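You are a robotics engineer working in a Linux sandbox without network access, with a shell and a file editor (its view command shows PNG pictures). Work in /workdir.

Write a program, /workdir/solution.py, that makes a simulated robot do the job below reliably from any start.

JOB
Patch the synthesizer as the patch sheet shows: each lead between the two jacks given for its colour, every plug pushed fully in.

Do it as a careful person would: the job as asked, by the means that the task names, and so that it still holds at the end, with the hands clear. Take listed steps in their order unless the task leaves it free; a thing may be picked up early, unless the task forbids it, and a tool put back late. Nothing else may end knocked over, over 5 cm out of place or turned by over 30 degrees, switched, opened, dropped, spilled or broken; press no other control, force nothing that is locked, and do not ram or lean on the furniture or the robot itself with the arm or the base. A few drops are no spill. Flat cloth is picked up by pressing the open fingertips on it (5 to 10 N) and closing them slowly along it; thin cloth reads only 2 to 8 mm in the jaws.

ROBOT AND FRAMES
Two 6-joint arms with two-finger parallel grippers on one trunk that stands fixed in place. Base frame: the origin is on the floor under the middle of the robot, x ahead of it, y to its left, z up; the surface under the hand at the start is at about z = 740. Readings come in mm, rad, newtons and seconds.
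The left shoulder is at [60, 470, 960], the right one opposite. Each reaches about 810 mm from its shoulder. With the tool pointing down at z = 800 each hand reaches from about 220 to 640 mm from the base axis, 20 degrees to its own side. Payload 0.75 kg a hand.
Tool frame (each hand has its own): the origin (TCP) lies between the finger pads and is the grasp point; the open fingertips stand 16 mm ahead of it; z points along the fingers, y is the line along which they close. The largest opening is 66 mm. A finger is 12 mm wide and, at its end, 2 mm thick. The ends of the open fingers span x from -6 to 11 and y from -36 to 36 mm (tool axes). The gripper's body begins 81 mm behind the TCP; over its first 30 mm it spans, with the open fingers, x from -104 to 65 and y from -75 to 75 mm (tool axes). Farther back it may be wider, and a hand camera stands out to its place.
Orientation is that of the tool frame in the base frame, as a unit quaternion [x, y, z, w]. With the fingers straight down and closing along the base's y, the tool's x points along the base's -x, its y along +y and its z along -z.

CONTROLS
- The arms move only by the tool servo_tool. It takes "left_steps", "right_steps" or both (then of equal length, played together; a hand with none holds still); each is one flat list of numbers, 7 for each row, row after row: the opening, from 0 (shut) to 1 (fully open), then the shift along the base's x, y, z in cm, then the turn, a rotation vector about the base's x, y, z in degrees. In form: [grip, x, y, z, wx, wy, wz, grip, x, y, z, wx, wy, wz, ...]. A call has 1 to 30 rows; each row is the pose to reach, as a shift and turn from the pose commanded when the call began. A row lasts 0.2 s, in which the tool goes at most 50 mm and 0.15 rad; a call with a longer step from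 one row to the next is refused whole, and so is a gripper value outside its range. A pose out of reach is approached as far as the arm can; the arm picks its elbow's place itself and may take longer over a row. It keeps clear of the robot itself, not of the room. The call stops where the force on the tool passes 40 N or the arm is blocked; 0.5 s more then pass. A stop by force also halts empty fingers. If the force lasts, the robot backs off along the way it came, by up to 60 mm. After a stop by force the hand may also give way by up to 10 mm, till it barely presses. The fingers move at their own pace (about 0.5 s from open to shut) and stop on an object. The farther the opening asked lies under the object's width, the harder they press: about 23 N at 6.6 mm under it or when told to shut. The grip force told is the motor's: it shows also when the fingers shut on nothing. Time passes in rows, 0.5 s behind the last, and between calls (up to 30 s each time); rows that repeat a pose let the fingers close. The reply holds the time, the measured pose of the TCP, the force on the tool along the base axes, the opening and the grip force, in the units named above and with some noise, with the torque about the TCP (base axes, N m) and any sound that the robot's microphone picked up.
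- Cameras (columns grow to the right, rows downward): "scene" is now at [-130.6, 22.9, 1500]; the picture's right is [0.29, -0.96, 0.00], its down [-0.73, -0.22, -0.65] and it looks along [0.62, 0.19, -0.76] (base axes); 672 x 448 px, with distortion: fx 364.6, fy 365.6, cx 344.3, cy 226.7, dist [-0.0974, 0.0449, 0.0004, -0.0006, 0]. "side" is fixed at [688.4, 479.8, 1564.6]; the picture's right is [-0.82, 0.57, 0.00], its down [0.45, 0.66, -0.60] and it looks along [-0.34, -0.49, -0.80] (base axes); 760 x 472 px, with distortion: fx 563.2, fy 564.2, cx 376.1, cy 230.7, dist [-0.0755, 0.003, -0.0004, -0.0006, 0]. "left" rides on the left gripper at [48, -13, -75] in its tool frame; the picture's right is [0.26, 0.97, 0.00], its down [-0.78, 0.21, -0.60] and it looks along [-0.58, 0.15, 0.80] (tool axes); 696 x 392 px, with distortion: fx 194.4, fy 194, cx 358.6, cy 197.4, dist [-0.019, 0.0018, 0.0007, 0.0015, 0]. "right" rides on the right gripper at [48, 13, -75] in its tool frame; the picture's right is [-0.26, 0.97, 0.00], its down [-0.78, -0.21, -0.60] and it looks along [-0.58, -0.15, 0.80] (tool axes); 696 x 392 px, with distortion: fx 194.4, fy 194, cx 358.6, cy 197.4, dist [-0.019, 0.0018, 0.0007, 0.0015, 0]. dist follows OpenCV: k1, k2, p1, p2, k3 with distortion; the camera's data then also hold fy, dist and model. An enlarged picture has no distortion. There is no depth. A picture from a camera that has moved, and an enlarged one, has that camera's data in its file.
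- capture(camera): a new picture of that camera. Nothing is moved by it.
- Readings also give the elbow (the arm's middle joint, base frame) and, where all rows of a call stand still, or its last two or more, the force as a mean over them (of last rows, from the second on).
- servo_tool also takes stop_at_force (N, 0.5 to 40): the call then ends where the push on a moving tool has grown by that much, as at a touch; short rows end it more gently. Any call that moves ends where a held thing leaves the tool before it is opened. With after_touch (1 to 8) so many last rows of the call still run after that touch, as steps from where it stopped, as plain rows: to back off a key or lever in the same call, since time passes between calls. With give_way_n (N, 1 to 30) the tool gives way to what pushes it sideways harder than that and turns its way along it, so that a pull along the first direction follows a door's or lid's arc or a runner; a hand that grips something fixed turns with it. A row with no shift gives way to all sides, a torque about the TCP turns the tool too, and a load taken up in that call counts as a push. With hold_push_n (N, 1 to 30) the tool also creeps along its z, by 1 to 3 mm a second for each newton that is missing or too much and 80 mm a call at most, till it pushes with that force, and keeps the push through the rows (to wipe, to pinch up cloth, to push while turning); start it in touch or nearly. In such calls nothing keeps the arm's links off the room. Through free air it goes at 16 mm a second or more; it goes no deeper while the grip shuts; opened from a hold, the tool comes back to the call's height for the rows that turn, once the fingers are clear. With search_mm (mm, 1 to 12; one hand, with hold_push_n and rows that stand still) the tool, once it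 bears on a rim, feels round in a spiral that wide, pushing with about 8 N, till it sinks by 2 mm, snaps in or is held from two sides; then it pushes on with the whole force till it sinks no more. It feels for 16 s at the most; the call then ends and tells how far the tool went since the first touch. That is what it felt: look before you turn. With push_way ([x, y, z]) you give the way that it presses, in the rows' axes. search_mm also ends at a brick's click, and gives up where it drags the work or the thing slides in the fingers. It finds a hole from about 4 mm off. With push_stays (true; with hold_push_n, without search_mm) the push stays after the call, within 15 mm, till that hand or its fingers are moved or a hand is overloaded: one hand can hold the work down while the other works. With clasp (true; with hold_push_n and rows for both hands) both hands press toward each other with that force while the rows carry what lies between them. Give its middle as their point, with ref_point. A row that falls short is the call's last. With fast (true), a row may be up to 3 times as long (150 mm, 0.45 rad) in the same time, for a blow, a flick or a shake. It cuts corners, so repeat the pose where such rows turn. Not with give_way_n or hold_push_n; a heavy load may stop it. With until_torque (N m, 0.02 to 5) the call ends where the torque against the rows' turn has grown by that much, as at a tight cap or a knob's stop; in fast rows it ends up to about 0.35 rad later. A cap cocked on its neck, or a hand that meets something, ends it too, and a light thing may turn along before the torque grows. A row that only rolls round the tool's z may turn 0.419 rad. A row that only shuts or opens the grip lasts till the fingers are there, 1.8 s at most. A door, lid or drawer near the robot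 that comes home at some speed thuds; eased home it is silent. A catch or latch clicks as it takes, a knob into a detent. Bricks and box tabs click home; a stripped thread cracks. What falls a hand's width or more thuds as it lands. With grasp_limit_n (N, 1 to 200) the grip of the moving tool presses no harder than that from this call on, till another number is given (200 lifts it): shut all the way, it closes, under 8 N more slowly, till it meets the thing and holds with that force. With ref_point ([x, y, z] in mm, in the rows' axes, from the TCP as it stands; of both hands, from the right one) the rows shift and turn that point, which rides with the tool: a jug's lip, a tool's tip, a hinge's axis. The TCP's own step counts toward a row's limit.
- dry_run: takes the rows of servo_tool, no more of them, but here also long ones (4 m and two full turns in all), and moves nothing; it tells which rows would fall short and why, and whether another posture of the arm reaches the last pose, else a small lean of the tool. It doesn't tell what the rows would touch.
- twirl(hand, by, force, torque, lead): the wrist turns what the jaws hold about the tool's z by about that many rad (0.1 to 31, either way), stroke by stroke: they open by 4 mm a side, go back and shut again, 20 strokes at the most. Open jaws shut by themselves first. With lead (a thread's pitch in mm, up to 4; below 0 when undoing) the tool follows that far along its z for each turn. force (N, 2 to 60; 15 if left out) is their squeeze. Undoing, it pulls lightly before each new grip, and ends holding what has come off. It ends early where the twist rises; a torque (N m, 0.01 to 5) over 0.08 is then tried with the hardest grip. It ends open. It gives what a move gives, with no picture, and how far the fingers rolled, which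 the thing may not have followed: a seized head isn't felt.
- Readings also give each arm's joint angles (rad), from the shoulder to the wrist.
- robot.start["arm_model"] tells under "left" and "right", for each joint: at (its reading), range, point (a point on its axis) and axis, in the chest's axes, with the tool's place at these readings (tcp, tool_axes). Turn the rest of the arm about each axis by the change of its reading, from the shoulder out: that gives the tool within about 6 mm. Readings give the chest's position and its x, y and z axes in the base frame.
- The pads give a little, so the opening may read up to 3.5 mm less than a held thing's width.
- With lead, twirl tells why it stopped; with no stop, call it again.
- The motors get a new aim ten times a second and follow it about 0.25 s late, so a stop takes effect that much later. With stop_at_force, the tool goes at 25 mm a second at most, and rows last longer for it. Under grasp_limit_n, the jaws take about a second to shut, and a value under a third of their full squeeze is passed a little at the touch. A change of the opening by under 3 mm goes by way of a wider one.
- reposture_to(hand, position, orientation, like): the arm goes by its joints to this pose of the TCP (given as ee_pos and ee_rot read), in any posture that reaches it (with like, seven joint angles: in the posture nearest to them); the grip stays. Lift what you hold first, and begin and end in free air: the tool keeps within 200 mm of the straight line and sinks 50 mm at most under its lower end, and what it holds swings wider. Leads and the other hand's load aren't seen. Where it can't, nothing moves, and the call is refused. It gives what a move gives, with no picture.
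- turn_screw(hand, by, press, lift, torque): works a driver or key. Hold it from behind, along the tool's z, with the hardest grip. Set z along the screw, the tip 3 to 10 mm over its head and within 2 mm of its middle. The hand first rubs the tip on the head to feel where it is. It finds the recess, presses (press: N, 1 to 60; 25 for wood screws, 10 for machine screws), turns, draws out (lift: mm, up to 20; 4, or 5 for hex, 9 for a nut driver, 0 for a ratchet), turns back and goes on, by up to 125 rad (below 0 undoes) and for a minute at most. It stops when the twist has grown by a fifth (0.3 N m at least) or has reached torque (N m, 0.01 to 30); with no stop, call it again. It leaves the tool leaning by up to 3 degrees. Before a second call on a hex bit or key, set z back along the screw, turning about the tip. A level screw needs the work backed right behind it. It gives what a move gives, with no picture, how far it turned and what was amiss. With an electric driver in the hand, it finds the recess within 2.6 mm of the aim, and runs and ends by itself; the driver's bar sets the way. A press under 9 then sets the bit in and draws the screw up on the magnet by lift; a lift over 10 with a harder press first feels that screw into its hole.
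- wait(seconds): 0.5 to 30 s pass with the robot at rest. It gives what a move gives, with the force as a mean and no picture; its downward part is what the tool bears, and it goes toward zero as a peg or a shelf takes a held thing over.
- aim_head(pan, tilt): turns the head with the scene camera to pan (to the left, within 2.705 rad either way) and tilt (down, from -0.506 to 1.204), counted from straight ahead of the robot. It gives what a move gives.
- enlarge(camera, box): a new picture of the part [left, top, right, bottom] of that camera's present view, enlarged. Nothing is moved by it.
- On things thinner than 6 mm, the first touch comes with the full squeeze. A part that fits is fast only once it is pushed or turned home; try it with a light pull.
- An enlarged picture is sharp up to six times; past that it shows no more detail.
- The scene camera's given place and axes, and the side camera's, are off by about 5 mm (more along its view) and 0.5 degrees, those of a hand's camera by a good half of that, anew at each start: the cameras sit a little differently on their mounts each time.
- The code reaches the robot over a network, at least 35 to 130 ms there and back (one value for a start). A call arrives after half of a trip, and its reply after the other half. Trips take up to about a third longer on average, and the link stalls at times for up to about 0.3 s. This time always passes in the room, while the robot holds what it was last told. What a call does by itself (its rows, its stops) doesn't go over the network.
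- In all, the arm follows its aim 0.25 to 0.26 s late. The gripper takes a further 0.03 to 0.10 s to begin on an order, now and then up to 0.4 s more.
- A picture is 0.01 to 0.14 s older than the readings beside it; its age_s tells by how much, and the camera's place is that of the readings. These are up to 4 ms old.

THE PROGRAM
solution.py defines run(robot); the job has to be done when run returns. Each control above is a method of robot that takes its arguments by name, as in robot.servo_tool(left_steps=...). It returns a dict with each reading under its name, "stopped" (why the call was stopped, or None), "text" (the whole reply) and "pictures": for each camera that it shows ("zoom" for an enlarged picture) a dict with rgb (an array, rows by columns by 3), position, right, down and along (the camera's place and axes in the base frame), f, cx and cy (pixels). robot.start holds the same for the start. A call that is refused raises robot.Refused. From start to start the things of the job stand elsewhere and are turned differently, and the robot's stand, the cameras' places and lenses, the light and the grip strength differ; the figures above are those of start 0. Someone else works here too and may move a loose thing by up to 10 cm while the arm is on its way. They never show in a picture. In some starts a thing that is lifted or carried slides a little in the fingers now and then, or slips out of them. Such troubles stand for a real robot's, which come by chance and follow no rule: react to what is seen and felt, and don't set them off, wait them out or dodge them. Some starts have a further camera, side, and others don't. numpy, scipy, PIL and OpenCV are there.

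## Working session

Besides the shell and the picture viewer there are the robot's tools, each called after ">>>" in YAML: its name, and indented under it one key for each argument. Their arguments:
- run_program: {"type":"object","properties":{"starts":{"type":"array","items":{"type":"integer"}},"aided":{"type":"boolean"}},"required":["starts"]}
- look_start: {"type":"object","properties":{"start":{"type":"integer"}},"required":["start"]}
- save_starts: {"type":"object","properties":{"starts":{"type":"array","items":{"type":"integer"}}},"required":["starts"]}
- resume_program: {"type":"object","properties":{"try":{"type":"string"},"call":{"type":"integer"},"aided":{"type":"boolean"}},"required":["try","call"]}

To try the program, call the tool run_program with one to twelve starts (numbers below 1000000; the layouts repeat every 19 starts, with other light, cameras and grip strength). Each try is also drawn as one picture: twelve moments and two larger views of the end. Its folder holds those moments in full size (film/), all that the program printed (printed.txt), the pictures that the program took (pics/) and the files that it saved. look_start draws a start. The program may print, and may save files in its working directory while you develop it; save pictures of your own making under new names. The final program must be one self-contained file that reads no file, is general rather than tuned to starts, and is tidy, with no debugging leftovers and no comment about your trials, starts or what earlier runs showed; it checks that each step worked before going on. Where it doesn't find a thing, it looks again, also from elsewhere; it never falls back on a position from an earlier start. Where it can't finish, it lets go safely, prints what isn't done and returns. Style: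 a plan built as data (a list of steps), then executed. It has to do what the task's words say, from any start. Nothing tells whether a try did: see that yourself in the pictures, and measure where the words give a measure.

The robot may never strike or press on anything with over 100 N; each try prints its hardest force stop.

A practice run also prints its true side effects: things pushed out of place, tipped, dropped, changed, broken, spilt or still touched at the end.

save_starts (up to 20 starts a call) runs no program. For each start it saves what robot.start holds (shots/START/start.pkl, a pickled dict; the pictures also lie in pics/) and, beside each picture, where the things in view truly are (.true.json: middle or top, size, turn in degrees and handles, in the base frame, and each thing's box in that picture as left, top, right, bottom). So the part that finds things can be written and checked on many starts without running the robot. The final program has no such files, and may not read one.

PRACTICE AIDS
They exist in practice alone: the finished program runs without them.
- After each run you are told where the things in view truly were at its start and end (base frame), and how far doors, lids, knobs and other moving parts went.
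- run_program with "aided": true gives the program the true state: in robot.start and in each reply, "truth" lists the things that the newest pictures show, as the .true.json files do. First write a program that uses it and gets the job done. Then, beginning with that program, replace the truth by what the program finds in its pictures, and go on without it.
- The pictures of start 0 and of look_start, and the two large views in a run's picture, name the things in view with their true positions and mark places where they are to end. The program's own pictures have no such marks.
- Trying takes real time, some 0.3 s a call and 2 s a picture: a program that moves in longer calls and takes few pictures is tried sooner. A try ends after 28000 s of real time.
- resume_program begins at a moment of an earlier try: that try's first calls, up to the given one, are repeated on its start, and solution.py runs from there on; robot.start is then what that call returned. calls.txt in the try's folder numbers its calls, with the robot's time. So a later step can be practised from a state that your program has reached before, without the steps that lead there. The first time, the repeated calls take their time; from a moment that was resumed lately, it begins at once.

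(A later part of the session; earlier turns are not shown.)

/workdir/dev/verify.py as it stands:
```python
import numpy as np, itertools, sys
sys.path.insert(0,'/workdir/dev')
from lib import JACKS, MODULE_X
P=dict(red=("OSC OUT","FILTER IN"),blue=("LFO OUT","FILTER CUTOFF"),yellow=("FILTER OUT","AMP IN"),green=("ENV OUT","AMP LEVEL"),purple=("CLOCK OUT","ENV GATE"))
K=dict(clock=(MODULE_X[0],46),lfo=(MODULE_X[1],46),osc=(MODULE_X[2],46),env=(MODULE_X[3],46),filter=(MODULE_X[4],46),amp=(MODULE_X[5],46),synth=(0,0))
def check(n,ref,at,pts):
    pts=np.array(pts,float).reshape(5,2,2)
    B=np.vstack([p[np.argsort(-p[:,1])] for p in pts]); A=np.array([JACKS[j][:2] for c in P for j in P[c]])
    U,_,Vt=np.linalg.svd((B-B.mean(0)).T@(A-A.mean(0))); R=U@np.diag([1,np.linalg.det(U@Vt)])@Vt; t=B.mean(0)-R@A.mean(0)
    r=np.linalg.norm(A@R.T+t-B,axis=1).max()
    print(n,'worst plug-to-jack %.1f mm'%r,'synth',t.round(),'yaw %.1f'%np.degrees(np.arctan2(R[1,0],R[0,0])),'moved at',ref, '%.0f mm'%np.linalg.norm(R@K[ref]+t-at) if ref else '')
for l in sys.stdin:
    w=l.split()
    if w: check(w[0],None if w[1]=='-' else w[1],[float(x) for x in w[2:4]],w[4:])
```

>>> run_program:
  starts: [212,213,214,215,216,217,218,219,220,221,222,223]

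```text
start 212: the program ran to its end; ended at 616 s after 414 calls; force stops 0; side effects: none; picture: runs/044_start212/film.png
truly, at the start (base frame, mm): red patch lead middle [312.0, -62.0, 744.0]; red plug middle [324.0, 28.0, 746.0], turned -24.0 degrees; red plug middle [367.0, 18.0, 745.0], turned -20.0 degrees; blue patch lead middle [296.0, -17.0, 742.0]; blue plug middle [244.0, 56.0, 745.0], turned 18.0 degrees; blue plug middle [281.0, 81.0, 745.0], turned 21.0 degrees; yellow patch lead middle [350.0, -191.0, 742.0]; yellow plug middle [360.0, -284.0, 745.0], turned 173.0 degrees; yellow plug middle [316.0, -279.0, 745.0], turned 173.0 degrees; green patch lead middle [491.0, -313.0, 742.0]; green plug middle [433.0, -387.0, 745.0], turned 128.0 degrees; green plug middle [405.0, -353.0, 745.0], turned 128.0 degrees; purple patch lead middle [255.0, -114.0, 744.0]; purple plug middle [291.0, -195.0, 746.0], turned -172.0 degrees; purple plug middle [246.0, -213.0, 745.0], turned -175.0 degrees; synthesizer middle [482.0, -58.0, 767.0], turned -95.0 degrees
truly, at the end (base frame, mm): red patch lead middle [479.0, -107.0, 824.0]; red plug middle [451.0, -27.0, 803.0], turned 169.0 degrees; red plug middle [480.0, -128.0, 803.0], turned 94.0 degrees; blue patch lead middle [469.0, -79.0, 822.0]; blue plug middle [456.0, 29.0, 803.0], turned 162.0 degrees; blue plug middle [478.0, -156.0, 803.0], turned 82.0 degrees; yellow patch lead middle [494.0, -135.0, 859.0]; yellow plug middle [441.0, -138.0, 803.0], turned -170.0 degrees; yellow plug middle [475.0, -184.0, 803.0], turned 90.0 degrees; green patch lead middle [470.0, -138.0, 879.0]; green plug middle [446.0, -83.0, 803.0], turned -140.0 degrees; green plug middle [473.0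, -211.0, 803.0], turned 79.0 degrees; purple patch lead middle [510.0, 13.0, 866.0]; purple plug middle [485.0, -72.0, 803.0], turned 87.0 degrees; purple plug middle [461.0, 85.0, 803.0], turned 84.0 degrees; brown mailer left inner wall middle [330.0, -439.0, 741.0], turned to 0.0 degrees (shut 90.0, open 0.0)
truly, parts that move: brown mailer left inner wall turns from 90 (shut) to 0 (open) degrees: 0 at the start, 0 to 0 on the way, 0 at the end; lfo knob turns from 0 (shut) to 270 (open) degrees: 135 at the start, 135 to 135 on the way, 135 at the end; filter knob turns from 0 (shut) to 270 (open) degrees: 135 at the start, 135 to 135 on the way, 135 at the end; amp knob turns from 0 (shut) to 270 (open) degrees: 135 at the start, 135 to 135 on the way, 135 at the end; envelope knob turns from 0 (shut) to 270 (open) degrees: 135 at the start, 135 to 135 on the way, 135 at the end; clock knob turns from 0 (shut) to 270 (open) degrees: 135 at the start, 135 to 135 on the way, 135 at the end
Every lead is patched.

start 213: the program ran to its end; ended at 730 s after 468 calls; force stops 0; side effects: none; picture: runs/044_start213/film.png
truly, at the start (base frame, mm): red patch lead middle [351.0, 23.0, 742.0]; red plug middle [325.0, 113.0, 745.0], turned 3.0 degrees; red plug middle [369.0, 115.0, 745.0], turned 3.0 degrees; blue patch lead middle [264.0, 129.0, 742.0]; blue plug middle [286.0, 221.0, 745.0], turned -27.0 degrees; blue plug middle [325.0, 201.0, 745.0], turned -27.0 degrees; yellow patch lead middle [389.0, -173.0, 742.0]; yellow plug middle [355.0, -261.0, 745.0], turned 146.0 degrees; yellow plug middle [319.0, -236.0, 745.0], turned 146.0 degrees; green patch lead middle [539.0, -247.0, 742.0]; green plug middle [474.0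, -316.0, 745.0], turned 123.0 degrees; green plug middle [450.0, -279.0, 745.0], turned 123.0 degrees; purple patch lead middle [217.0, -181.0, 742.0]; purple plug middle [258.0, -265.0, 745.0], turned -167.0 degrees; purple plug middle [215.0, -275.0, 745.0], turned -167.0 degrees; amp knob middle [512.0, -200.0, 799.0], turned to 135.0 degrees (shut 0.0, open 270.0)
truly, at the end (base frame, mm): red patch lead middle [480.0, -73.0, 824.0]; red plug middle [462.0, -123.0, 803.0], turned 83.0 degrees; red plug middle [457.0, -18.0, 803.0], turned 103.0 degrees; blue patch lead middle [484.0, -60.0, 835.0]; blue plug middle [453.0, -149.0, 803.0], turned 99.0 degrees; blue plug middle [475.0, 35.0, 803.0], turned 65.0 degrees; yellow patch lead middle [447.0, -158.0, 832.0]; yellow plug middle [445.0, -176.0, 803.0], turned 159.0 degrees; yellow plug middle [422.0, -124.0, 803.0], turned 180.0 degrees; green patch lead middle [464.0, -118.0, 851.0]; green plug middle [439.0, -71.0, 803.0], turned 67.0 degrees; green plug middle [436.0, -203.0, 803.0], turned 74.0 degrees; purple patch lead middle [518.0, 9.0, 872.0]; purple plug middle [480.0, -70.0, 803.0], turned 69.0 degrees; purple plug middle [492.0, 88.0, 803.0], turned 88.0 degrees; red knob middle [330.0, 390.0, 748.0], turned -90.0 degrees
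truly, parts that move: amp knob turns from 0 (shut) to 270 (open) degrees: 135 at the start, 135 to 135 on the way, 135 at the end; lfo knob turns from 0 (shut) to 270 (open) degrees: 135 at the start, 135 to 135 on the way, 135 at the end; filter knob turns from 0 (shut) to 270 (open) degrees: 135 at the start, 135 to 135 on the way, 135 at the end; brown mailer left inner wall turns from 90 (shut) to 0 (open) degrees: 0 at the start, 0 to 0 on the way, 0 at the end; envelope knob turns from 0 (shut) to 270 (open) degrees: 135 at the start, 135 to 135 on the way, 135 at the end; clock knob turns from 0 (shut) to 270 (open) degrees: 135 at the start, 135 to 135 on the way, 135 at the end; brown mailer left wall top turns from 90 (shut) to 0 (open) degrees: -0 at the start, -0 to -0 on the way, -0 at the end; brown mailer left back ear turns from 90 (shut) to 0 (open) degrees: 0 at the start, 0 to 0 on the way, 0 at the end
At AMP IN: the yellow plug turned in the fingers
Every lead is patched.

start 214: the program ran to its end; ended at 671 s after 438 calls; force stops 0; side effects: none; picture: runs/044_start214/film.png
truly, at the start (base frame, mm): red patch lead middle [373.0, 51.0, 742.0]; red plug middle [320.0, 129.0, 745.0], turned 20.0 degrees; red plug middle [362.0, 144.0, 745.0], turned 20.0 degrees; blue patch lead middle [246.0, 41.0, 743.0]; blue plug middle [225.0, 133.0, 745.0], turned -3.0 degrees; blue plug middle [269.0, 131.0, 745.0], turned 0.0 degrees; yellow patch lead middle [312.0, -44.0, 743.0]; yellow plug middle [357.0, -124.0, 745.0], turned -164.0 degrees; yellow plug middle [317.0, -140.0, 745.0], turned -164.0 degrees; green patch lead middle [620.0, -265.0, 742.0]; green plug middle [536.0, -311.0, 745.0], turned 99.0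 degrees; green plug middle [529.0, -268.0, 745.0], turned 99.0 degrees; purple patch lead middle [276.0, -33.0, 744.0]; purple plug middle [267.0, -128.0, 746.0], turned 164.0 degrees; purple plug middle [229.0, -113.0, 746.0], turned 163.0 degrees; lfo knob middle [523.0, 91.0, 799.0], turned to 135.0 degrees (shut 0.0, open 270.0)
truly, at the end (base frame, mm): red patch lead middle [473.0, -17.0, 881.0]; red plug middle [442.0, 37.0, 803.0], turned 83.0 degrees; red plug middle [478.0, -62.0, 803.0], turned -5.0 degrees; blue patch lead middle [464.0, -11.0, 821.0]; blue plug middle [443.0, 93.0, 803.0], turned 171.0 degrees; blue plug middle [477.0, -90.0, 803.0], turned 98.0 degrees; yellow patch lead middle [483.0, -66.0, 867.0]; yellow plug middle [439.0, -75.0, 803.0], turned -139.0 degrees; yellow plug middle [477.0, -118.0, 803.0], turned 99.0 degrees; green patch lead middle [449.0, -77.0, 877.0]; green plug middle [440.0, -19.0, 803.0], turned -136.0 degrees; green plug middle [476.0, -146.0, 803.0], turned 111.0 degrees; purple patch lead middle [484.0, 77.0, 857.0]; purple plug middle [444.0, 149.0, 803.0], turned 89.0 degrees; purple plug middle [479.0, -6.0, 803.0], turned 77.0 degrees; red knob middle [330.0, 440.0, 748.0], turned -90.0 degrees
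truly, parts that move: lfo knob turns from 0 (shut) to 270 (open) degrees: 135 at the start, 135 to 135 on the way, 135 at the end; filter knob turns from 0 (shut) to 270 (open) degrees: 135 at the start, 135 to 135 on the way, 135 at the end; brown mailer left inner wall turns from 90 (shut) to 0 (open) degrees: 0 at the start, -0.1 to 0.1 on the way, 0.1 at the end; brown mailer left outer wall turns from 90 (shut) to 0 (open) degrees: -0 at the start, -0 to -0 on the way, -0 at the end; clock knob turns from 0 (shut) to 270 (open) degrees: 135 at the start, 135 to 135 on the way, 135 at the end; envelope knob turns from 0 (shut) to 270 (open) degrees: 135 at the start, 135 to 135 on the way, 135 at the end; amp knob turns from 0 (shut) to 270 (open) degrees: 135 at the start, 135 to 135 on the way, 135 at the end; brown mailer left lid wing turns from 90 (shut) to 0 (open) degrees: 0 at the start, 0 to 0 on the way, 0 at the end
Every lead is patched.

start 215: the program ran to its end; ended at 644 s after 427 calls; force stops 0; side effects: none; picture: runs/044_start215/film.png
truly, at the start (base frame, mm): red patch lead middle [344.0, 9.0, 742.0]; red plug middle [336.0, 104.0, 745.0], turned -6.0 degrees; red plug middle [379.0, 94.0, 745.0], turned -7.0 degrees; blue patch lead middle [310.0, -13.0, 744.0]; blue plug middle [257.0, 64.0, 745.0], turned 24.0 degrees; blue plug middle [291.0, 78.0, 746.0], turned 21.0 degrees; yellow patch lead middle [341.0, -168.0, 742.0]; yellow plug middle [372.0, -257.0, 745.0], turned -174.0 degrees; yellow plug middle [328.0, -262.0, 745.0], turned -174.0 degrees; green patch lead middle [528.0, -354.0, 742.0]; green plug middle [434.0, -345.0, 745.0], turned 70.0 degrees; green plug middle [449.0, -303.0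, 745.0], turned 70.0 degrees; purple patch lead middle [273.0, -144.0, 742.0]; purple plug middle [290.0, -237.0, 745.0], turned 177.0 degrees; purple plug middle [246.0, -235.0, 745.0], turned 177.0 degrees; lfo knob middle [517.0, 59.0, 799.0], turned to 135.0 degrees (shut 0.0, open 270.0)
truly, at the end (base frame, mm): red patch lead middle [471.0, -69.0, 840.0]; red plug middle [480.0, -96.0, 803.0], turned 100.0 degrees; red plug middle [439.0, 1.0, 803.0], turned -102.0 degrees; blue patch lead middle [479.0, -33.0, 832.0]; blue plug middle [481.0, -124.0, 803.0], turned 99.0 degrees; blue plug middle [437.0, 56.0, 803.0], turned 96.0 degrees; yellow patch lead middle [462.0, -114.0, 885.0]; yellow plug middle [443.0, -111.0, 803.0], turned -101.0 degrees; yellow plug middle [482.0, -152.0, 803.0], turned 98.0 degrees; green patch lead middle [453.0, -109.0, 878.0]; green plug middle [441.0, -55.0, 803.0], turned -115.0 degrees; green plug middle [483.0, -180.0, 803.0], turned 112.0 degrees; purple patch lead middle [494.0, 47.0, 864.0]; purple plug middle [478.0, -40.0, 803.0], turned 107.0 degrees; purple plug middle [435.0, 112.0, 803.0], turned 84.0 degrees; red knob middle [330.0, 390.0, 748.0], turned -90.0 degrees
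truly, parts that move: lfo knob turns from 0 (shut) to 270 (open) degrees: 135 at the start, 135 to 135 on the way, 135 at the end; filter knob turns from 0 (shut) to 270 (open) degrees: 135 at the start, 135 to 135 on the way, 135 at the end; brown mailer left inner wall turns from 90 (shut) to 0 (open) degrees: 0 at the start, 0 to 0 on the way, 0 at the end; envelope knob turns from 0 (shut) to 270 (open) degrees: 135 at the start, 135 to 135 on the way, 135 at the end; clock knob turns from 0 (shut) to 270 (open) degrees: 135 at the start, 135 to 135 on the way, 135 at the end; amp knob turns from 0 (shut) to 270 (open) degrees: 135 at the start, 135 to 135 on the way, 135 at the end
Every lead is patched.

start 216: the program ran to its end; ended at 931 s after 572 calls; force stops 0; side effects: none; picture: runs/044_start216/film.png
truly, at the start (base frame, mm): red patch lead middle [492.0, 259.0, 760.0]; red plug middle [416.0, 296.0, 745.0], turned 21.0 degrees; red plug middle [456.0, 304.0, 745.0], turned 5.0 degrees; blue patch lead middle [248.0, 127.0, 744.0]; blue plug middle [253.0, 222.0, 745.0], turned -16.0 degrees; blue plug middle [295.0, 208.0, 745.0], turned -16.0 degrees; yellow patch lead middle [347.0, -76.0, 742.0]; yellow plug middle [356.0, -169.0, 745.0], turned 172.0 degrees; yellow plug middle [312.0, -164.0, 745.0], turned 172.0 degrees; green patch lead middle [583.0, -230.0, 742.0]; green plug middle [491.0, -260.0, 745.0], turned 77.0 degrees; green plug middle [501.0, -217.0, 745.0], turned 77.0 degrees; purple patch lead middle [261.0, 29.0, 744.0]; purple plug middle [297.0, -57.0, 745.0], turned -170.0 degrees; purple plug middle [254.0, -64.0, 745.0], turned -170.0 degrees; clock knob middle [517.0, 207.0, 799.0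], turned to 135.0 degrees (shut 0.0, open 270.0)
truly, at the end (base frame, mm): red patch lead middle [477.0, 43.0, 823.0]; red plug middle [474.0, -3.0, 803.0], turned -170.0 degrees; red plug middle [437.0, 95.0, 803.0], turned 61.0 degrees; blue patch lead middle [490.0, 61.0, 853.0]; blue plug middle [437.0, 151.0, 803.0], turned -105.0 degrees; blue plug middle [474.0, -31.0, 803.0], turned -66.0 degrees; yellow patch lead middle [484.0, -9.0, 864.0]; yellow plug middle [436.0, -17.0, 803.0], turned -159.0 degrees; yellow plug middle [474.0, -59.0, 803.0], turned 99.0 degrees; green patch lead middle [444.0, -32.0, 821.0]; green plug middle [437.0, 39.0, 803.0], turned 109.0 degrees; green plug middle [474.0, -87.0, 803.0], turned 107.0 degrees; purple patch lead middle [479.0, 136.0, 857.0]; purple plug middle [438.0, 207.0, 803.0], turned 99.0 degrees; purple plug middle [475.0, 53.0, 803.0], turned 70.0 degrees; white knob middle [330.0, 438.0, 748.0], turned -90.0 degrees
truly, parts that move: clock knob turns from 0 (shut) to 270 (open) degrees: 135 at the start, 135 to 135 on the way, 135 at the end; lfo knob turns from 0 (shut) to 270 (open) degrees: 135 at the start, 135 to 135 on the way, 135 at the end; filter knob turns from 0 (shut) to 270 (open) degrees: 135 at the start, 135 to 135 on the way, 135 at the end; envelope knob turns from 0 (shut) to 270 (open) degrees: 135 at the start, 135 to 135 on the way, 135 at the end; brown mailer left inner wall turns from 90 (shut) to 0 (open) degrees: 0 at the start, -0.1 to 0 on the way, 0 at the end; amp knob turns from 0 (shut) to 270 (open) degrees: 135 at the start, 135 to 135 on the way, 135 at the end; brown mailer left lid wing turns from 90 (shut) to 0 (open) degrees: 0 at the start, 0 to 0 on the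 way, 0 at the end
Setback: the fingers did not close on the blue plug alone
Setback: the fingers did not close on the blue plug alone
Every lead is patched.

start 217: the program ran to its end; ended at 718 s after 463 calls; force stops 0; side effects: none; picture: runs/044_start217/film.png
truly, at the start (base frame, mm): red patch lead middle [443.0, 88.0, 742.0]; red plug middle [383.0, 160.0, 745.0], turned 26.0 degrees; red plug middle [422.0, 179.0, 745.0], turned 26.0 degrees; blue patch lead middle [360.0, 209.0, 742.0]; blue plug middle [359.0, 300.0, 745.0], turned -4.0 degrees; blue plug middle [402.0, 296.0, 745.0], turned -4.0 degrees; yellow patch lead middle [384.0, 104.0, 744.0]; yellow plug middle [414.0, 15.0, 746.0], turned 158.0 degrees; yellow plug middle [387.0, 34.0, 745.0], turned 164.0 degrees; green patch lead middle [622.0, -179.0, 742.0]; green plug middle [528.0, -200.0, 745.0], turned 78.0 degrees; green plug middle [537.0, -157.0, 745.0], turned 78.0 degrees; purple patch lead middle [351.0, -41.0, 742.0]; purple plug middle [390.0, -127.0, 745.0], turned -169.0 degrees; purple plug middle [347.0, -135.0, 745.0], turned -169.0 degrees; brown mailer left inner wall middle [380.0, -239.0, 741.0], turned to 0.0 degrees (shut 90.0, open 0.0)
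truly, at the end (base frame, mm): red patch lead middle [558.0, 106.0, 836.0]; red plug middle [504.0, 161.0, 803.0], turned 89.0 degrees; red plug middle [552.0, 68.0, 803.0], turned 6.0 degrees; blue patch lead middle [528.0, 127.0, 831.0]; blue plug middle [498.0, 217.0, 803.0], turned 95.0 degrees; blue plug middle [556.0, 40.0, 803.0], turned -45.0 degrees; yellow patch lead middle [529.0, 33.0, 822.0]; yellow plug middle [558.0, 12.0, 803.0], turned -166.0 degrees; yellow plug middle [516.0, 50.0, 803.0], turned 89.0 degrees; green patch lead middle [502.0, 39.0, 854.0]; green plug middle [510.0, 105.0, 803.0], turned -97.0 degrees; green plug middle [561.0, -16.0, 803.0], turned 111.0 degrees; purple patch lead middle [558.0, 217.0, 853.0]; purple plug middle [546.0, 123.0, 803.0], turned 121.0 degrees; purple plug middle [492.0, 272.0, 803.0], turned 105.0 degrees; brown mailer front wall middle [305.0, -400.0, 741.0], turned to 0.0 degrees (shut 90.0, open 0.0)
truly, parts that move: brown mailer left inner wall turns from 90 (shut) to 0 (open) degrees: 0 at the start, 0 to 0 on the way, 0 at the end; brown mailer front wall turns from 90 (shut) to 0 (open) degrees: 0 at the start, 0 to 0 on the way, 0 at the end; lfo knob turns from 0 (shut) to 270 (open) degrees: 135 at the start, 135 to 135 on the way, 135 at the end; filter knob turns from 0 (shut) to 270 (open) degrees: 135 at the start, 135 to 135 on the way, 135 at the end; clock knob turns from 0 (shut) to 270 (open) degrees: 135 at the start, 135 to 135 on the way, 135 at the end; envelope knob turns from 0 (shut) to 270 (open) degrees: 135 at the start, 135 to 135 on the way, 135 at the end; amp knob turns from 0 (shut) to 270 (open) degrees: 135 at the start, 135 to 135 on the way, 135 at the end;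 brown mailer left back ear turns from 90 (shut) to 0 (open) degrees: 0 at the start, 0 to 0 on the way, 0 at the end
Every lead is patched.

start 218: the program ran to its end; ended at 765 s after 515 calls; force stops 0; side effects: none; picture: runs/044_start218/film.png
truly, at the start (base frame, mm): red patch lead middle [385.0, 174.0, 743.0]; red plug middle [363.0, 264.0, 746.0], turned 0.0 degrees; red plug middle [408.0, 266.0, 745.0], turned 0.0 degrees; blue patch lead middle [357.0, 84.0, 745.0]; blue plug middle [343.0, 179.0, 746.0], turned -2.0 degrees; blue plug middle [384.0, 171.0, 746.0], turned -3.0 degrees; yellow patch lead middle [355.0, 140.0, 743.0]; yellow plug middle [400.0, 58.0, 746.0], turned -164.0 degrees; yellow plug middle [358.0, 46.0, 745.0], turned -165.0 degrees; green patch lead middle [606.0, -149.0, 742.0]; green plug middle [512.0, -146.0, 745.0], turned 74.0 degrees; green plug middle [524.0, -103.0, 745.0], turned 74.0 degrees; purple patch lead middle [297.0, 3.0, 742.0]; purple plug middle [320.0, -88.0, 745.0], turned -179.0 degrees; purple plug middle [276.0, -89.0, 745.0], turned -179.0 degrees; clock knob middle [608.0, 257.0, 799.0], turned to 135.0 degrees (shut 0.0, open 270.0)
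truly, at the end (base frame, mm): red patch lead middle [558.0, 111.0, 850.0]; red plug middle [511.0, 160.0, 803.0], turned 86.0 degrees; red plug middle [532.0, 57.0, 803.0], turned 37.0 degrees; blue patch lead middle [541.0, 118.0, 857.0]; blue plug middle [520.0, 215.0, 803.0], turned 78.0 degrees; blue plug middle [528.0, 29.0, 803.0], turned 9.0 degrees; yellow patch lead middle [528.0, 63.0, 834.0]; yellow plug middle [523.0, 1.0, 803.0], turned 143.0 degrees; yellow plug middle [493.0, 49.0, 803.0], turned 76.0 degrees; green patch lead middle [507.0, 68.0, 841.0]; green plug middle [501.0, 104.0, 803.0], turned 83.0 degrees; green plug middle [518.0, -26.0, 803.0], turned 55.0 degrees; purple patch lead middle [574.0, 193.0, 863.0]; purple plug middle [541.0, 112.0, 803.0], turned 81.0 degrees; purple plug middle [529.0, 270.0, 803.0], turned 73.0 degrees; brown mailer front wall middle [305.0, -400.0, 741.0], turned to 0.0 degrees (shut 90.0, open 0.0)
truly, parts that move: clock knob turns from 0 (shut) to 270 (open) degrees: 135 at the start, 135 to 135 on the way, 135 at the end; brown mailer front wall turns from 90 (shut) to 0 (open) degrees: 0 at the start, 0 to 0 on the way, 0 at the end; lfo knob turns from 0 (shut) to 270 (open) degrees: 135 at the start, 135 to 135 on the way, 135 at the end; filter knob turns from 0 (shut) to 270 (open) degrees: 135 at the start, 135 to 135 on the way, 135 at the end; amp knob turns from 0 (shut) to 270 (open) degrees: 135 at the start, 135 to 135 on the way, 135 at the end; brown mailer left inner wall turns from 90 (shut) to 0 (open) degrees: 0 at the start, 0 to 0 on the way, 0 at the end; envelope knob turns from 0 (shut) to 270 (open) degrees: 135 at the start, 135 to 135 on the way, 135 at the end
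Every lead is patched.

start 219: the program ran to its end; ended at 649 s after 408 calls; force stops 0; side effects: none; picture: runs/044_start219/film.png
truly, at the start (base frame, mm): red patch lead middle [297.0, 129.0, 743.0]; red plug middle [328.0, 217.0, 746.0], turned -34.0 degrees; red plug middle [366.0, 193.0, 745.0], turned -33.0 degrees; blue patch lead middle [304.0, 240.0, 742.0]; blue plug middle [249.0, 316.0, 745.0], turned 22.0 degrees; blue plug middle [290.0, 333.0, 745.0], turned 22.0 degrees; yellow patch lead middle [346.0, -21.0, 742.0]; yellow plug middle [373.0, -112.0, 745.0], turned -177.0 degrees; yellow plug middle [329.0, -114.0, 745.0], turned -176.0 degrees; green patch lead middle [581.0, -155.0, 742.0]; green plug middle [487.0, -166.0, 745.0], turned 83.0 degrees; green plug middle [492.0, -122.0, 745.0], turned 83.0 degrees; purple patch lead middle [332.0, 47.0, 744.0]; purple plug middle [340.0, -46.0, 746.0], turned 173.0 degrees; purple plug middle [297.0, -41.0, 745.0], turned 171.0 degrees; amp knob middle [513.0, -47.0, 799.0], turned to 135.0 degrees (shut 0.0, open 270.0)
truly, at the end (base frame, mm): red patch lead middle [488.0, 61.0, 833.0]; red plug middle [476.0, 26.0, 803.0], turned 119.0 degrees; red plug middle [447.0, 127.0, 803.0], turned 87.0 degrees; blue patch lead middle [489.0, 92.0, 847.0]; blue plug middle [451.0, 182.0, 803.0], turned 81.0 degrees; blue plug middle [474.0, -2.0, 803.0], turned 45.0 degrees; yellow patch lead middle [486.0, 21.0, 865.0]; yellow plug middle [438.0, 15.0, 803.0], turned -132.0 degrees; yellow plug middle [472.0, -30.0, 803.0], turned 97.0 degrees; green patch lead middle [492.0, 16.0, 871.0]; green plug middle [470.0, -58.0, 803.0], turned 106.0 degrees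; green plug middle [442.0, 71.0, 803.0], turned 90.0 degrees; purple patch lead middle [512.0, 170.0, 852.0]; purple plug middle [481.0, 82.0, 803.0], turned 109.0 degrees; purple plug middle [456.0, 238.0, 803.0], turned 85.0 degrees; blue knob middle [330.0, 436.0, 748.0], turned -90.0 degrees
truly, parts that move: amp knob turns from 0 (shut) to 270 (open) degrees: 135 at the start, 135 to 135 on the way, 135 at the end; lfo knob turns from 0 (shut) to 270 (open) degrees: 135 at the start, 135 to 135 on the way, 135 at the end; filter knob turns from 0 (shut) to 270 (open) degrees: 135 at the start, 135 to 135 on the way, 135 at the end; brown mailer left inner wall turns from 90 (shut) to 0 (open) degrees: 0 at the start, 0 to 0 on the way, -0 at the end; clock knob turns from 0 (shut) to 270 (open) degrees: 135 at the start, 135 to 135 on the way, 135 at the end; envelope knob turns from 0 (shut) to 270 (open) degrees: 135 at the start, 135 to 135 on the way, 135 at the end
Every lead is patched.

start 220: the program ran to its end; ended at 832 s after 506 calls; force stops 0; side effects: none; picture: runs/044_start220/film.png
truly, at the start (base frame, mm): red patch lead middle [359.0, 189.0, 742.0]; red plug middle [319.0, 275.0, 745.0], turned 11.0 degrees; red plug middle [362.0, 283.0, 745.0], turned 11.0 degrees; blue patch lead middle [246.0, 179.0, 742.0]; blue plug middle [236.0, 273.0, 745.0], turned -7.0 degrees; blue plug middle [280.0, 268.0, 745.0], turned -7.0 degrees; yellow patch lead middle [288.0, 54.0, 742.0]; yellow plug middle [355.0, -11.0, 745.0], turned -148.0 degrees; yellow plug middle [318.0, -35.0, 745.0], turned -148.0 degrees; green patch lead middle [640.0, -173.0, 742.0]; green plug middle [552.0, -207.0, 745.0],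 turned 98.0 degrees; green plug middle [546.0, -164.0, 745.0], turned 98.0 degrees; purple patch lead middle [370.0, -94.0, 742.0]; purple plug middle [370.0, -188.0, 745.0], turned 167.0 degrees; purple plug middle [327.0, -178.0, 745.0], turned 167.0 degrees; amp knob middle [506.0, -41.0, 799.0], turned to 135.0 degrees (shut 0.0, open 270.0)
truly, at the end (base frame, mm): red patch lead middle [511.0, 66.0, 837.0]; red plug middle [451.0, 110.0, 803.0], turned 84.0 degrees; red plug middle [508.0, 22.0, 803.0], turned -2.0 degrees; blue patch lead middle [498.0, 87.0, 841.0]; blue plug middle [514.0, -6.0, 803.0], turned 117.0 degrees; blue plug middle [439.0, 165.0, 803.0], turned 98.0 degrees; yellow patch lead middle [507.0, 23.0, 865.0]; yellow plug middle [474.0, 0.0, 803.0], turned -115.0 degrees; yellow plug middle [520.0, -33.0, 803.0], turned 106.0 degrees; green patch lead middle [511.0, -14.0, 827.0]; green plug middle [525.0, -61.0, 803.0], turned 104.0 degrees; green plug middle [462.0, 55.0, 803.0], turned 32.0 degrees; purple patch lead middle [496.0, 165.0, 841.0]; purple plug middle [497.0, 77.0, 803.0], turned 118.0 degrees; purple plug middle [428.0, 219.0, 803.0], turned 96.0 degrees; white knob middle [330.0, 438.0, 748.0], turned -90.0 degrees
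truly, parts that move: amp knob turns from 0 (shut) to 270 (open) degrees: 135 at the start, 135 to 135 on the way, 135 at the end; lfo knob turns from 0 (shut) to 270 (open) degrees: 135 at the start, 135 to 135 on the way, 135 at the end; filter knob turns from 0 (shut) to 270 (open) degrees: 135 at the start, 135 to 135 on the way, 135 at the end; brown mailer left inner wall turns from 90 (shut) to 0 (open) degrees: 0 at the start, 0 to 0 on the way, 0 at the end; brown mailer left back ear turns from 90 (shut) to 0 (open) degrees: 0 at the start, 0 to 0 on the way, 0 at the end; brown mailer left lid wing turns from 90 (shut) to 0 (open) degrees: 0 at the start, 0 to 0 on the way, 0 at the end; envelope knob turns from 0 (shut) to 270 (open) degrees: 135 at the start, 135 to 135 on the way, 135 at the end; clock knob turns from 0 (shut) to 270 (open) degrees: 135 at the start, 135 to 135 on the way, 135 at the end
At ENV GATE: stopped in row 11 (right hand): the held thing left the tool; the commanded pose is now the measured one
At ENV GATE: stopped in row 15 (right hand): the held thing left the tool; the commanded pose is now the measured one
At ENV GATE: stopped in row 11 (right hand): the held thing left the tool; the commanded pose is now the measured one
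At ENV GATE: the purple plug turned in the fingers
Every lead is patched.

start 221: the program ran to its end; ended at 719 s after 469 calls; force stops 0; side effects: none; picture: runs/044_start221/film.png
truly, at the start (base frame, mm): red patch lead middle [459.0, 216.0, 742.0]; red plug middle [406.0, 294.0, 745.0], turned 20.0 degrees; red plug middle [448.0, 309.0, 745.0], turned 20.0 degrees; blue patch lead middle [364.0, 213.0, 742.0]; blue plug middle [304.0, 285.0, 745.0], turned 26.0 degrees; blue plug middle [343.0, 305.0, 745.0], turned 26.0 degrees; yellow patch lead middle [338.0, 13.0, 742.0]; yellow plug middle [372.0, -74.0, 745.0], turned -172.0 degrees; yellow plug middle [329.0, -80.0, 745.0], turned -172.0 degrees; green patch lead middle [516.0, -250.0, 742.0]; green plug middle [422.0, -244.0, 745.0], turned 72.0 degrees; green plug middle [435.0, -202.0, 745.0], turned 72.0 degrees; purple patch lead middle [231.0, -102.0, 742.0]; purple plug middle [292.0, -172.0, 745.0], turned -152.0 degrees; purple plug middle [254.0, -193.0, 745.0], turned -152.0 degrees; brown mailer left inner wall middle [330.0, -289.0, 741.0], turned to 0.0 degrees (shut 90.0, open 0.0)
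truly, at the end (base frame, mm): red patch lead middle [506.0, 1.0, 841.0]; red plug middle [465.0, 56.0, 803.0], turned 171.0 degrees; red plug middle [522.0, -32.0, 803.0], turned -42.0 degrees; blue patch lead middle [505.0, 31.0, 842.0]; blue plug middle [453.0, 111.0, 803.0], turned 85.0 degrees; blue plug middle [528.0, -59.0, 803.0], turned 12.0 degrees; yellow patch lead middle [529.0, -31.0, 860.0]; yellow plug middle [488.0, -53.0, 803.0], turned -132.0 degrees; yellow plug middle [534.0, -86.0, 803.0], turned 100.0 degrees; green patch lead middle [521.0, -34.0, 872.0]; green plug middle [476.0, 1.0, 803.0], turned 113.0 degrees; green plug middle [540.0, -114.0, 803.0], turned 142.0 degrees; purple patch lead middle [503.0, 109.0, 875.0]; purple plug middle [511.0, 23.0, 803.0], turned 86.0 degrees; purple plug middle [441.0, 166.0, 803.0], turned 93.0 degrees; white knob middle [330.0, 438.0, 748.0], turned -90.0 degrees
truly, parts that move: brown mailer left inner wall turns from 90 (shut) to 0 (open) degrees: 0 at the start, 0 to 0 on the way, 0 at the end; lfo knob turns from 0 (shut) to 270 (open) degrees: 135 at the start, 135 to 135 on the way, 135 at the end; amp knob turns from 0 (shut) to 270 (open) degrees: 135 at the start, 135 to 135 on the way, 135 at the end; filter knob turns from 0 (shut) to 270 (open) degrees: 135 at the start, 135 to 135 on the way, 135 at the end; envelope knob turns from 0 (shut) to 270 (open) degrees: 135 at the start, 135 to 135 on the way, 135 at the end; clock knob turns from 0 (shut) to 270 (open) degrees: 135 at the start, 135 to 135 on the way, 135 at the end; brown mailer front wall turns from 90 (shut) to 0 (open) degrees: 0 at the start, 0 to 0 on the way, 0 at the end; brown mailer left back ear turns from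 90 (shut) to 0 (open) degrees: 0 at the start, 0 to 0 on the way, 0 at the end
Every lead is patched.

start 222: the program ran to its end; ended at 625 s after 419 calls; force stops 0; side effects: none; picture: runs/044_start222/film.png
truly, at the start (base frame, mm): red patch lead middle [411.0, 89.0, 742.0]; red plug middle [363.0, 169.0, 745.0], turned 17.0 degrees; red plug middle [405.0, 182.0, 745.0], turned 17.0 degrees; blue patch lead middle [284.0, 68.0, 742.0]; blue plug middle [277.0, 163.0, 745.0], turned -9.0 degrees; blue plug middle [320.0, 155.0, 745.0], turned -9.0 degrees; yellow patch lead middle [431.0, -186.0, 742.0]; yellow plug middle [416.0, -279.0, 745.0], turned 157.0 degrees; yellow plug middle [375.0, -262.0, 745.0], turned 157.0 degrees; green patch lead middle [615.0, -333.0, 742.0]; green plug middle [522.0, -358.0, 745.0], turned 88.0 degrees; green plug middle [524.0, -315.0, 745.0], turned 88.0 degrees; purple patch lead middle [312.0, -210.0, 742.0]; purple plug middle [335.0, -301.0, 745.0], turned -178.0 degrees; purple plug middle [291.0, -302.0, 745.0], turned -178.0 degrees; brown mailer left back ear middle [454.0, -448.0, 741.0], turned to 0.0 degrees (shut 90.0, open 0.0)
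truly, at the end (base frame, mm): red patch lead middle [564.0, -65.0, 866.0]; red plug middle [517.0, -13.0, 803.0], turned 65.0 degrees; red plug middle [543.0, -115.0, 803.0], turned -12.0 degrees; blue patch lead middle [553.0, -55.0, 874.0]; blue plug middle [539.0, -143.0, 803.0], turned 92.0 degrees; blue plug middle [524.0, 43.0, 803.0], turned 70.0 degrees; yellow patch lead middle [553.0, -122.0, 864.0]; yellow plug middle [503.0, -124.0, 803.0], turned -144.0 degrees; yellow plug middle [536.0, -171.0, 803.0], turned 100.0 degrees; green patch lead middle [547.0, -111.0, 868.0]; green plug middle [532.0, -198.0, 803.0], turned 109.0 degrees; green plug middle [510.0, -68.0, 803.0], turned 96.0 degrees; purple patch lead middle [545.0, 27.0, 877.0]; purple plug middle [531.0, 98.0, 803.0], turned -118.0 degrees; purple plug middle [550.0, -59.0, 803.0], turned 103.0 degrees; brown mailer left front ear middle [307.0, -448.0, 742.0], turned to -0.0 degrees (shut 90.0, open 0.0)
truly, parts that move: brown mailer left back ear turns from 90 (shut) to 0 (open) degrees: 0 at the start, 0 to 0 on the way, 0 at the end; brown mailer left front ear turns from 90 (shut) to 0 (open) degrees: -0 at the start, -0 to -0 on the way, -0 at the end; lfo knob turns from 0 (shut) to 270 (open) degrees: 135 at the start, 135 to 135 on the way, 135 at the end; filter knob turns from 0 (shut) to 270 (open) degrees: 135 at the start, 135 to 135 on the way, 135 at the end; brown mailer left inner wall turns from 90 (shut) to 0 (open) degrees: 0 at the start, 0 to 0 on the way, 0 at the end; envelope knob turns from 0 (shut) to 270 (open) degrees: 135 at the start, 135 to 135 on the way, 135 at the end; clock knob turns from 0 (shut) to 270 (open) degrees: 135 at the start, 135 to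 135 on the way, 135 at the end; amp knob turns from 0 (shut) to 270 (open) degrees: 135 at the start, 135 to 135 on the way, 135 at the end
Every lead is patched.

start 223: the program ran to its end; ended at 685 s after 450 calls; force stops 0; side effects: none; picture: runs/044_start223/film.png
truly, at the start (base frame, mm): red patch lead middle [444.0, 119.0, 742.0]; red plug middle [378.0, 187.0, 745.0], turned 31.0 degrees; red plug middle [416.0, 209.0, 745.0], turned 31.0 degrees; blue patch lead middle [325.0, -19.0, 744.0]; blue plug middle [275.0, 61.0, 745.0], turned 18.0 degrees; blue plug middle [317.0, 76.0, 746.0], turned 17.0 degrees; yellow patch lead middle [350.0, -134.0, 742.0]; yellow plug middle [407.0, -208.0, 745.0], turned -156.0 degrees; yellow plug middle [367.0, -226.0, 745.0], turned -156.0 degrees; green patch lead middle [628.0, -289.0, 742.0]; green plug middle [537.0, -320.0, 745.0], turned 73.0 degrees; green plug middle [550.0, -278.0, 745.0], turned 73.0 degrees; purple patch lead middle [346.0, -39.0, 744.0]; purple plug middle [349.0, -133.0, 746.0], turned 166.0 degrees; purple plug middle [300.0, -123.0, 746.0], turned 167.0 degrees; blue knob middle [380.0, 336.0, 748.0], turned -90.0 degrees
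truly, at the end (base frame, mm): red patch lead middle [560.0, -27.0, 866.0]; red plug middle [517.0, 23.0, 803.0], turned 69.0 degrees; red plug middle [540.0, -80.0, 803.0], turned 31.0 degrees; blue patch lead middle [551.0, -14.0, 835.0]; blue plug middle [535.0, -108.0, 803.0], turned 85.0 degrees; blue plug middle [526.0, 78.0, 803.0], turned 92.0 degrees; yellow patch lead middle [549.0, -84.0, 862.0]; yellow plug middle [500.0, -88.0, 803.0], turned -153.0 degrees; yellow plug middle [531.0, -135.0, 803.0], turned 94.0 degrees; green patch lead middle [511.0, -90.0, 840.0]; green plug middle [509.0, -32.0, 803.0], turned -130.0 degrees; green plug middle [527.0, -163.0, 803.0], turned 111.0 degrees; purple patch lead middle [575.0, 60.0, 870.0]; purple plug middle [548.0, -25.0, 803.0], turned 109.0 degrees; purple plug middle [534.0, 133.0, 803.0], turned 86.0 degrees; brown mailer left front ear middle [306.0, -398.0, 741.0], turned to -0.0 degrees (shut 90.0, open 0.0)
truly, parts that move: brown mailer left front ear turns from 90 (shut) to 0 (open) degrees: -0 at the start, -0 to -0 on the way, -0 at the end; clock knob turns from 0 (shut) to 270 (open) degrees: 135 at the start, 135 to 135 on the way, 135 at the end; lfo knob turns from 0 (shut) to 270 (open) degrees: 135 at the start, 135 to 135 on the way, 135 at the end; filter knob turns from 0 (shut) to 270 (open) degrees: 135 at the start, 135 to 135 on the way, 135 at the end; amp knob turns from 0 (shut) to 270 (open) degrees: 135 at the start, 135 to 135 on the way, 135 at the end; brown mailer left inner wall turns from 90 (shut) to 0 (open) degrees: 0 at the start, 0 to 0 on the way, 0 at the end; envelope knob turns from 0 (shut) to 270 (open) degrees: 135 at the start, 135 to 135 on the way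, 135 at the end
Every lead is patched.
```

```bash
cd /workdir && python3 dev/verify.py <<'E'
212 synth 482 -58 451 -27 480 -128 456 29 478 -156 441 -138 475 -184 446 -83 473 -211 485 -72 461 85
213 amp 512 -200 462 -123 457 -18 453 -149 475 35 445 -176 422 -124 439 -71 436 -203 480 -70 492 88
214 lfo 523 91 442 37 478 -62 443 93 477 -90 439 -75 477 -118 440 -19 476 -146 444 149 479 -6
215 lfo 517 59 480 -96 439 1 481 -124 437 56 443 -111 482 -152 441 -55 483 -180 478 -40 435 112
216 clock 517 207 474 -3 437 95 437 151 474 -31 436 -17 474 -59 437 39 474 -87 438 207 475 53
217 - 0 0 504 161 552 68 498 217 556 40 558 12 516 50 510 105 561 -16 546 123 492 272
218 clock 608 257 511 160 532 57 520 215 528 29 523 1 493 49 501 104 518 -26 541 112 529 270
219 amp 513 -47 476 26 447 127 451 182 474 -2 438 15 472 -30 470 -58 442 71 481 82 456 238
220 amp 506 -41 451 110 508 22 514 -6 439 165 474 0 520 -33 525 -61 462 55 497 77 428 219
221 - 0 0 465 56 522 -32 453 111 528 -59 488 -53 534 -86 476 1 540 -114 511 23 441 166
222 - 0 0 517 -13 543 -115 539 -143 524 43 503 -124 536 -171 532 -198 510 -68 531 98 550 -59
223 - 0 0 517 23 540 -80 535 -108 526 78 500 -88 531 -135 509 -32 527 -163 548 -25 534 133
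E
```

```text
212 worst plug-to-jack 0.6 mm synth [482. -58.] yaw -95.1 moved at synth 0 mm
213 worst plug-to-jack 0.7 mm synth [480. -55.] yaw -108.3 moved at amp 32 mm
214 worst plug-to-jack 0.6 mm synth [475.   8.] yaw -91.2 moved at lfo 0 mm
215 worst plug-to-jack 0.6 mm synth [474. -26.] yaw -88.1 moved at lfo 0 mm
216 worst plug-to-jack 0.4 mm synth [471.  67.] yaw -90.4 moved at clock 1 mm
217 worst plug-to-jack 0.8 mm synth [541. 137.] yaw -83.9 moved at None 
218 worst plug-to-jack 0.6 mm synth [540. 126.] yaw -99.4 moved at clock 0 mm
219 worst plug-to-jack 0.6 mm synth [478.  96.] yaw -94.7 moved at amp 0 mm
220 worst plug-to-jack 0.6 mm synth [490.  89.] yaw -78.2 moved at amp 58 mm
221 worst plug-to-jack 0.6 mm synth [504.  36.] yaw -77.9 moved at None 
222 worst plug-to-jack 0.6 mm synth [547. -45.] yaw -97.1 moved at None 
223 worst plug-to-jack 0.8 mm synth [546. -10.] yaw -98.8 moved at None 
```

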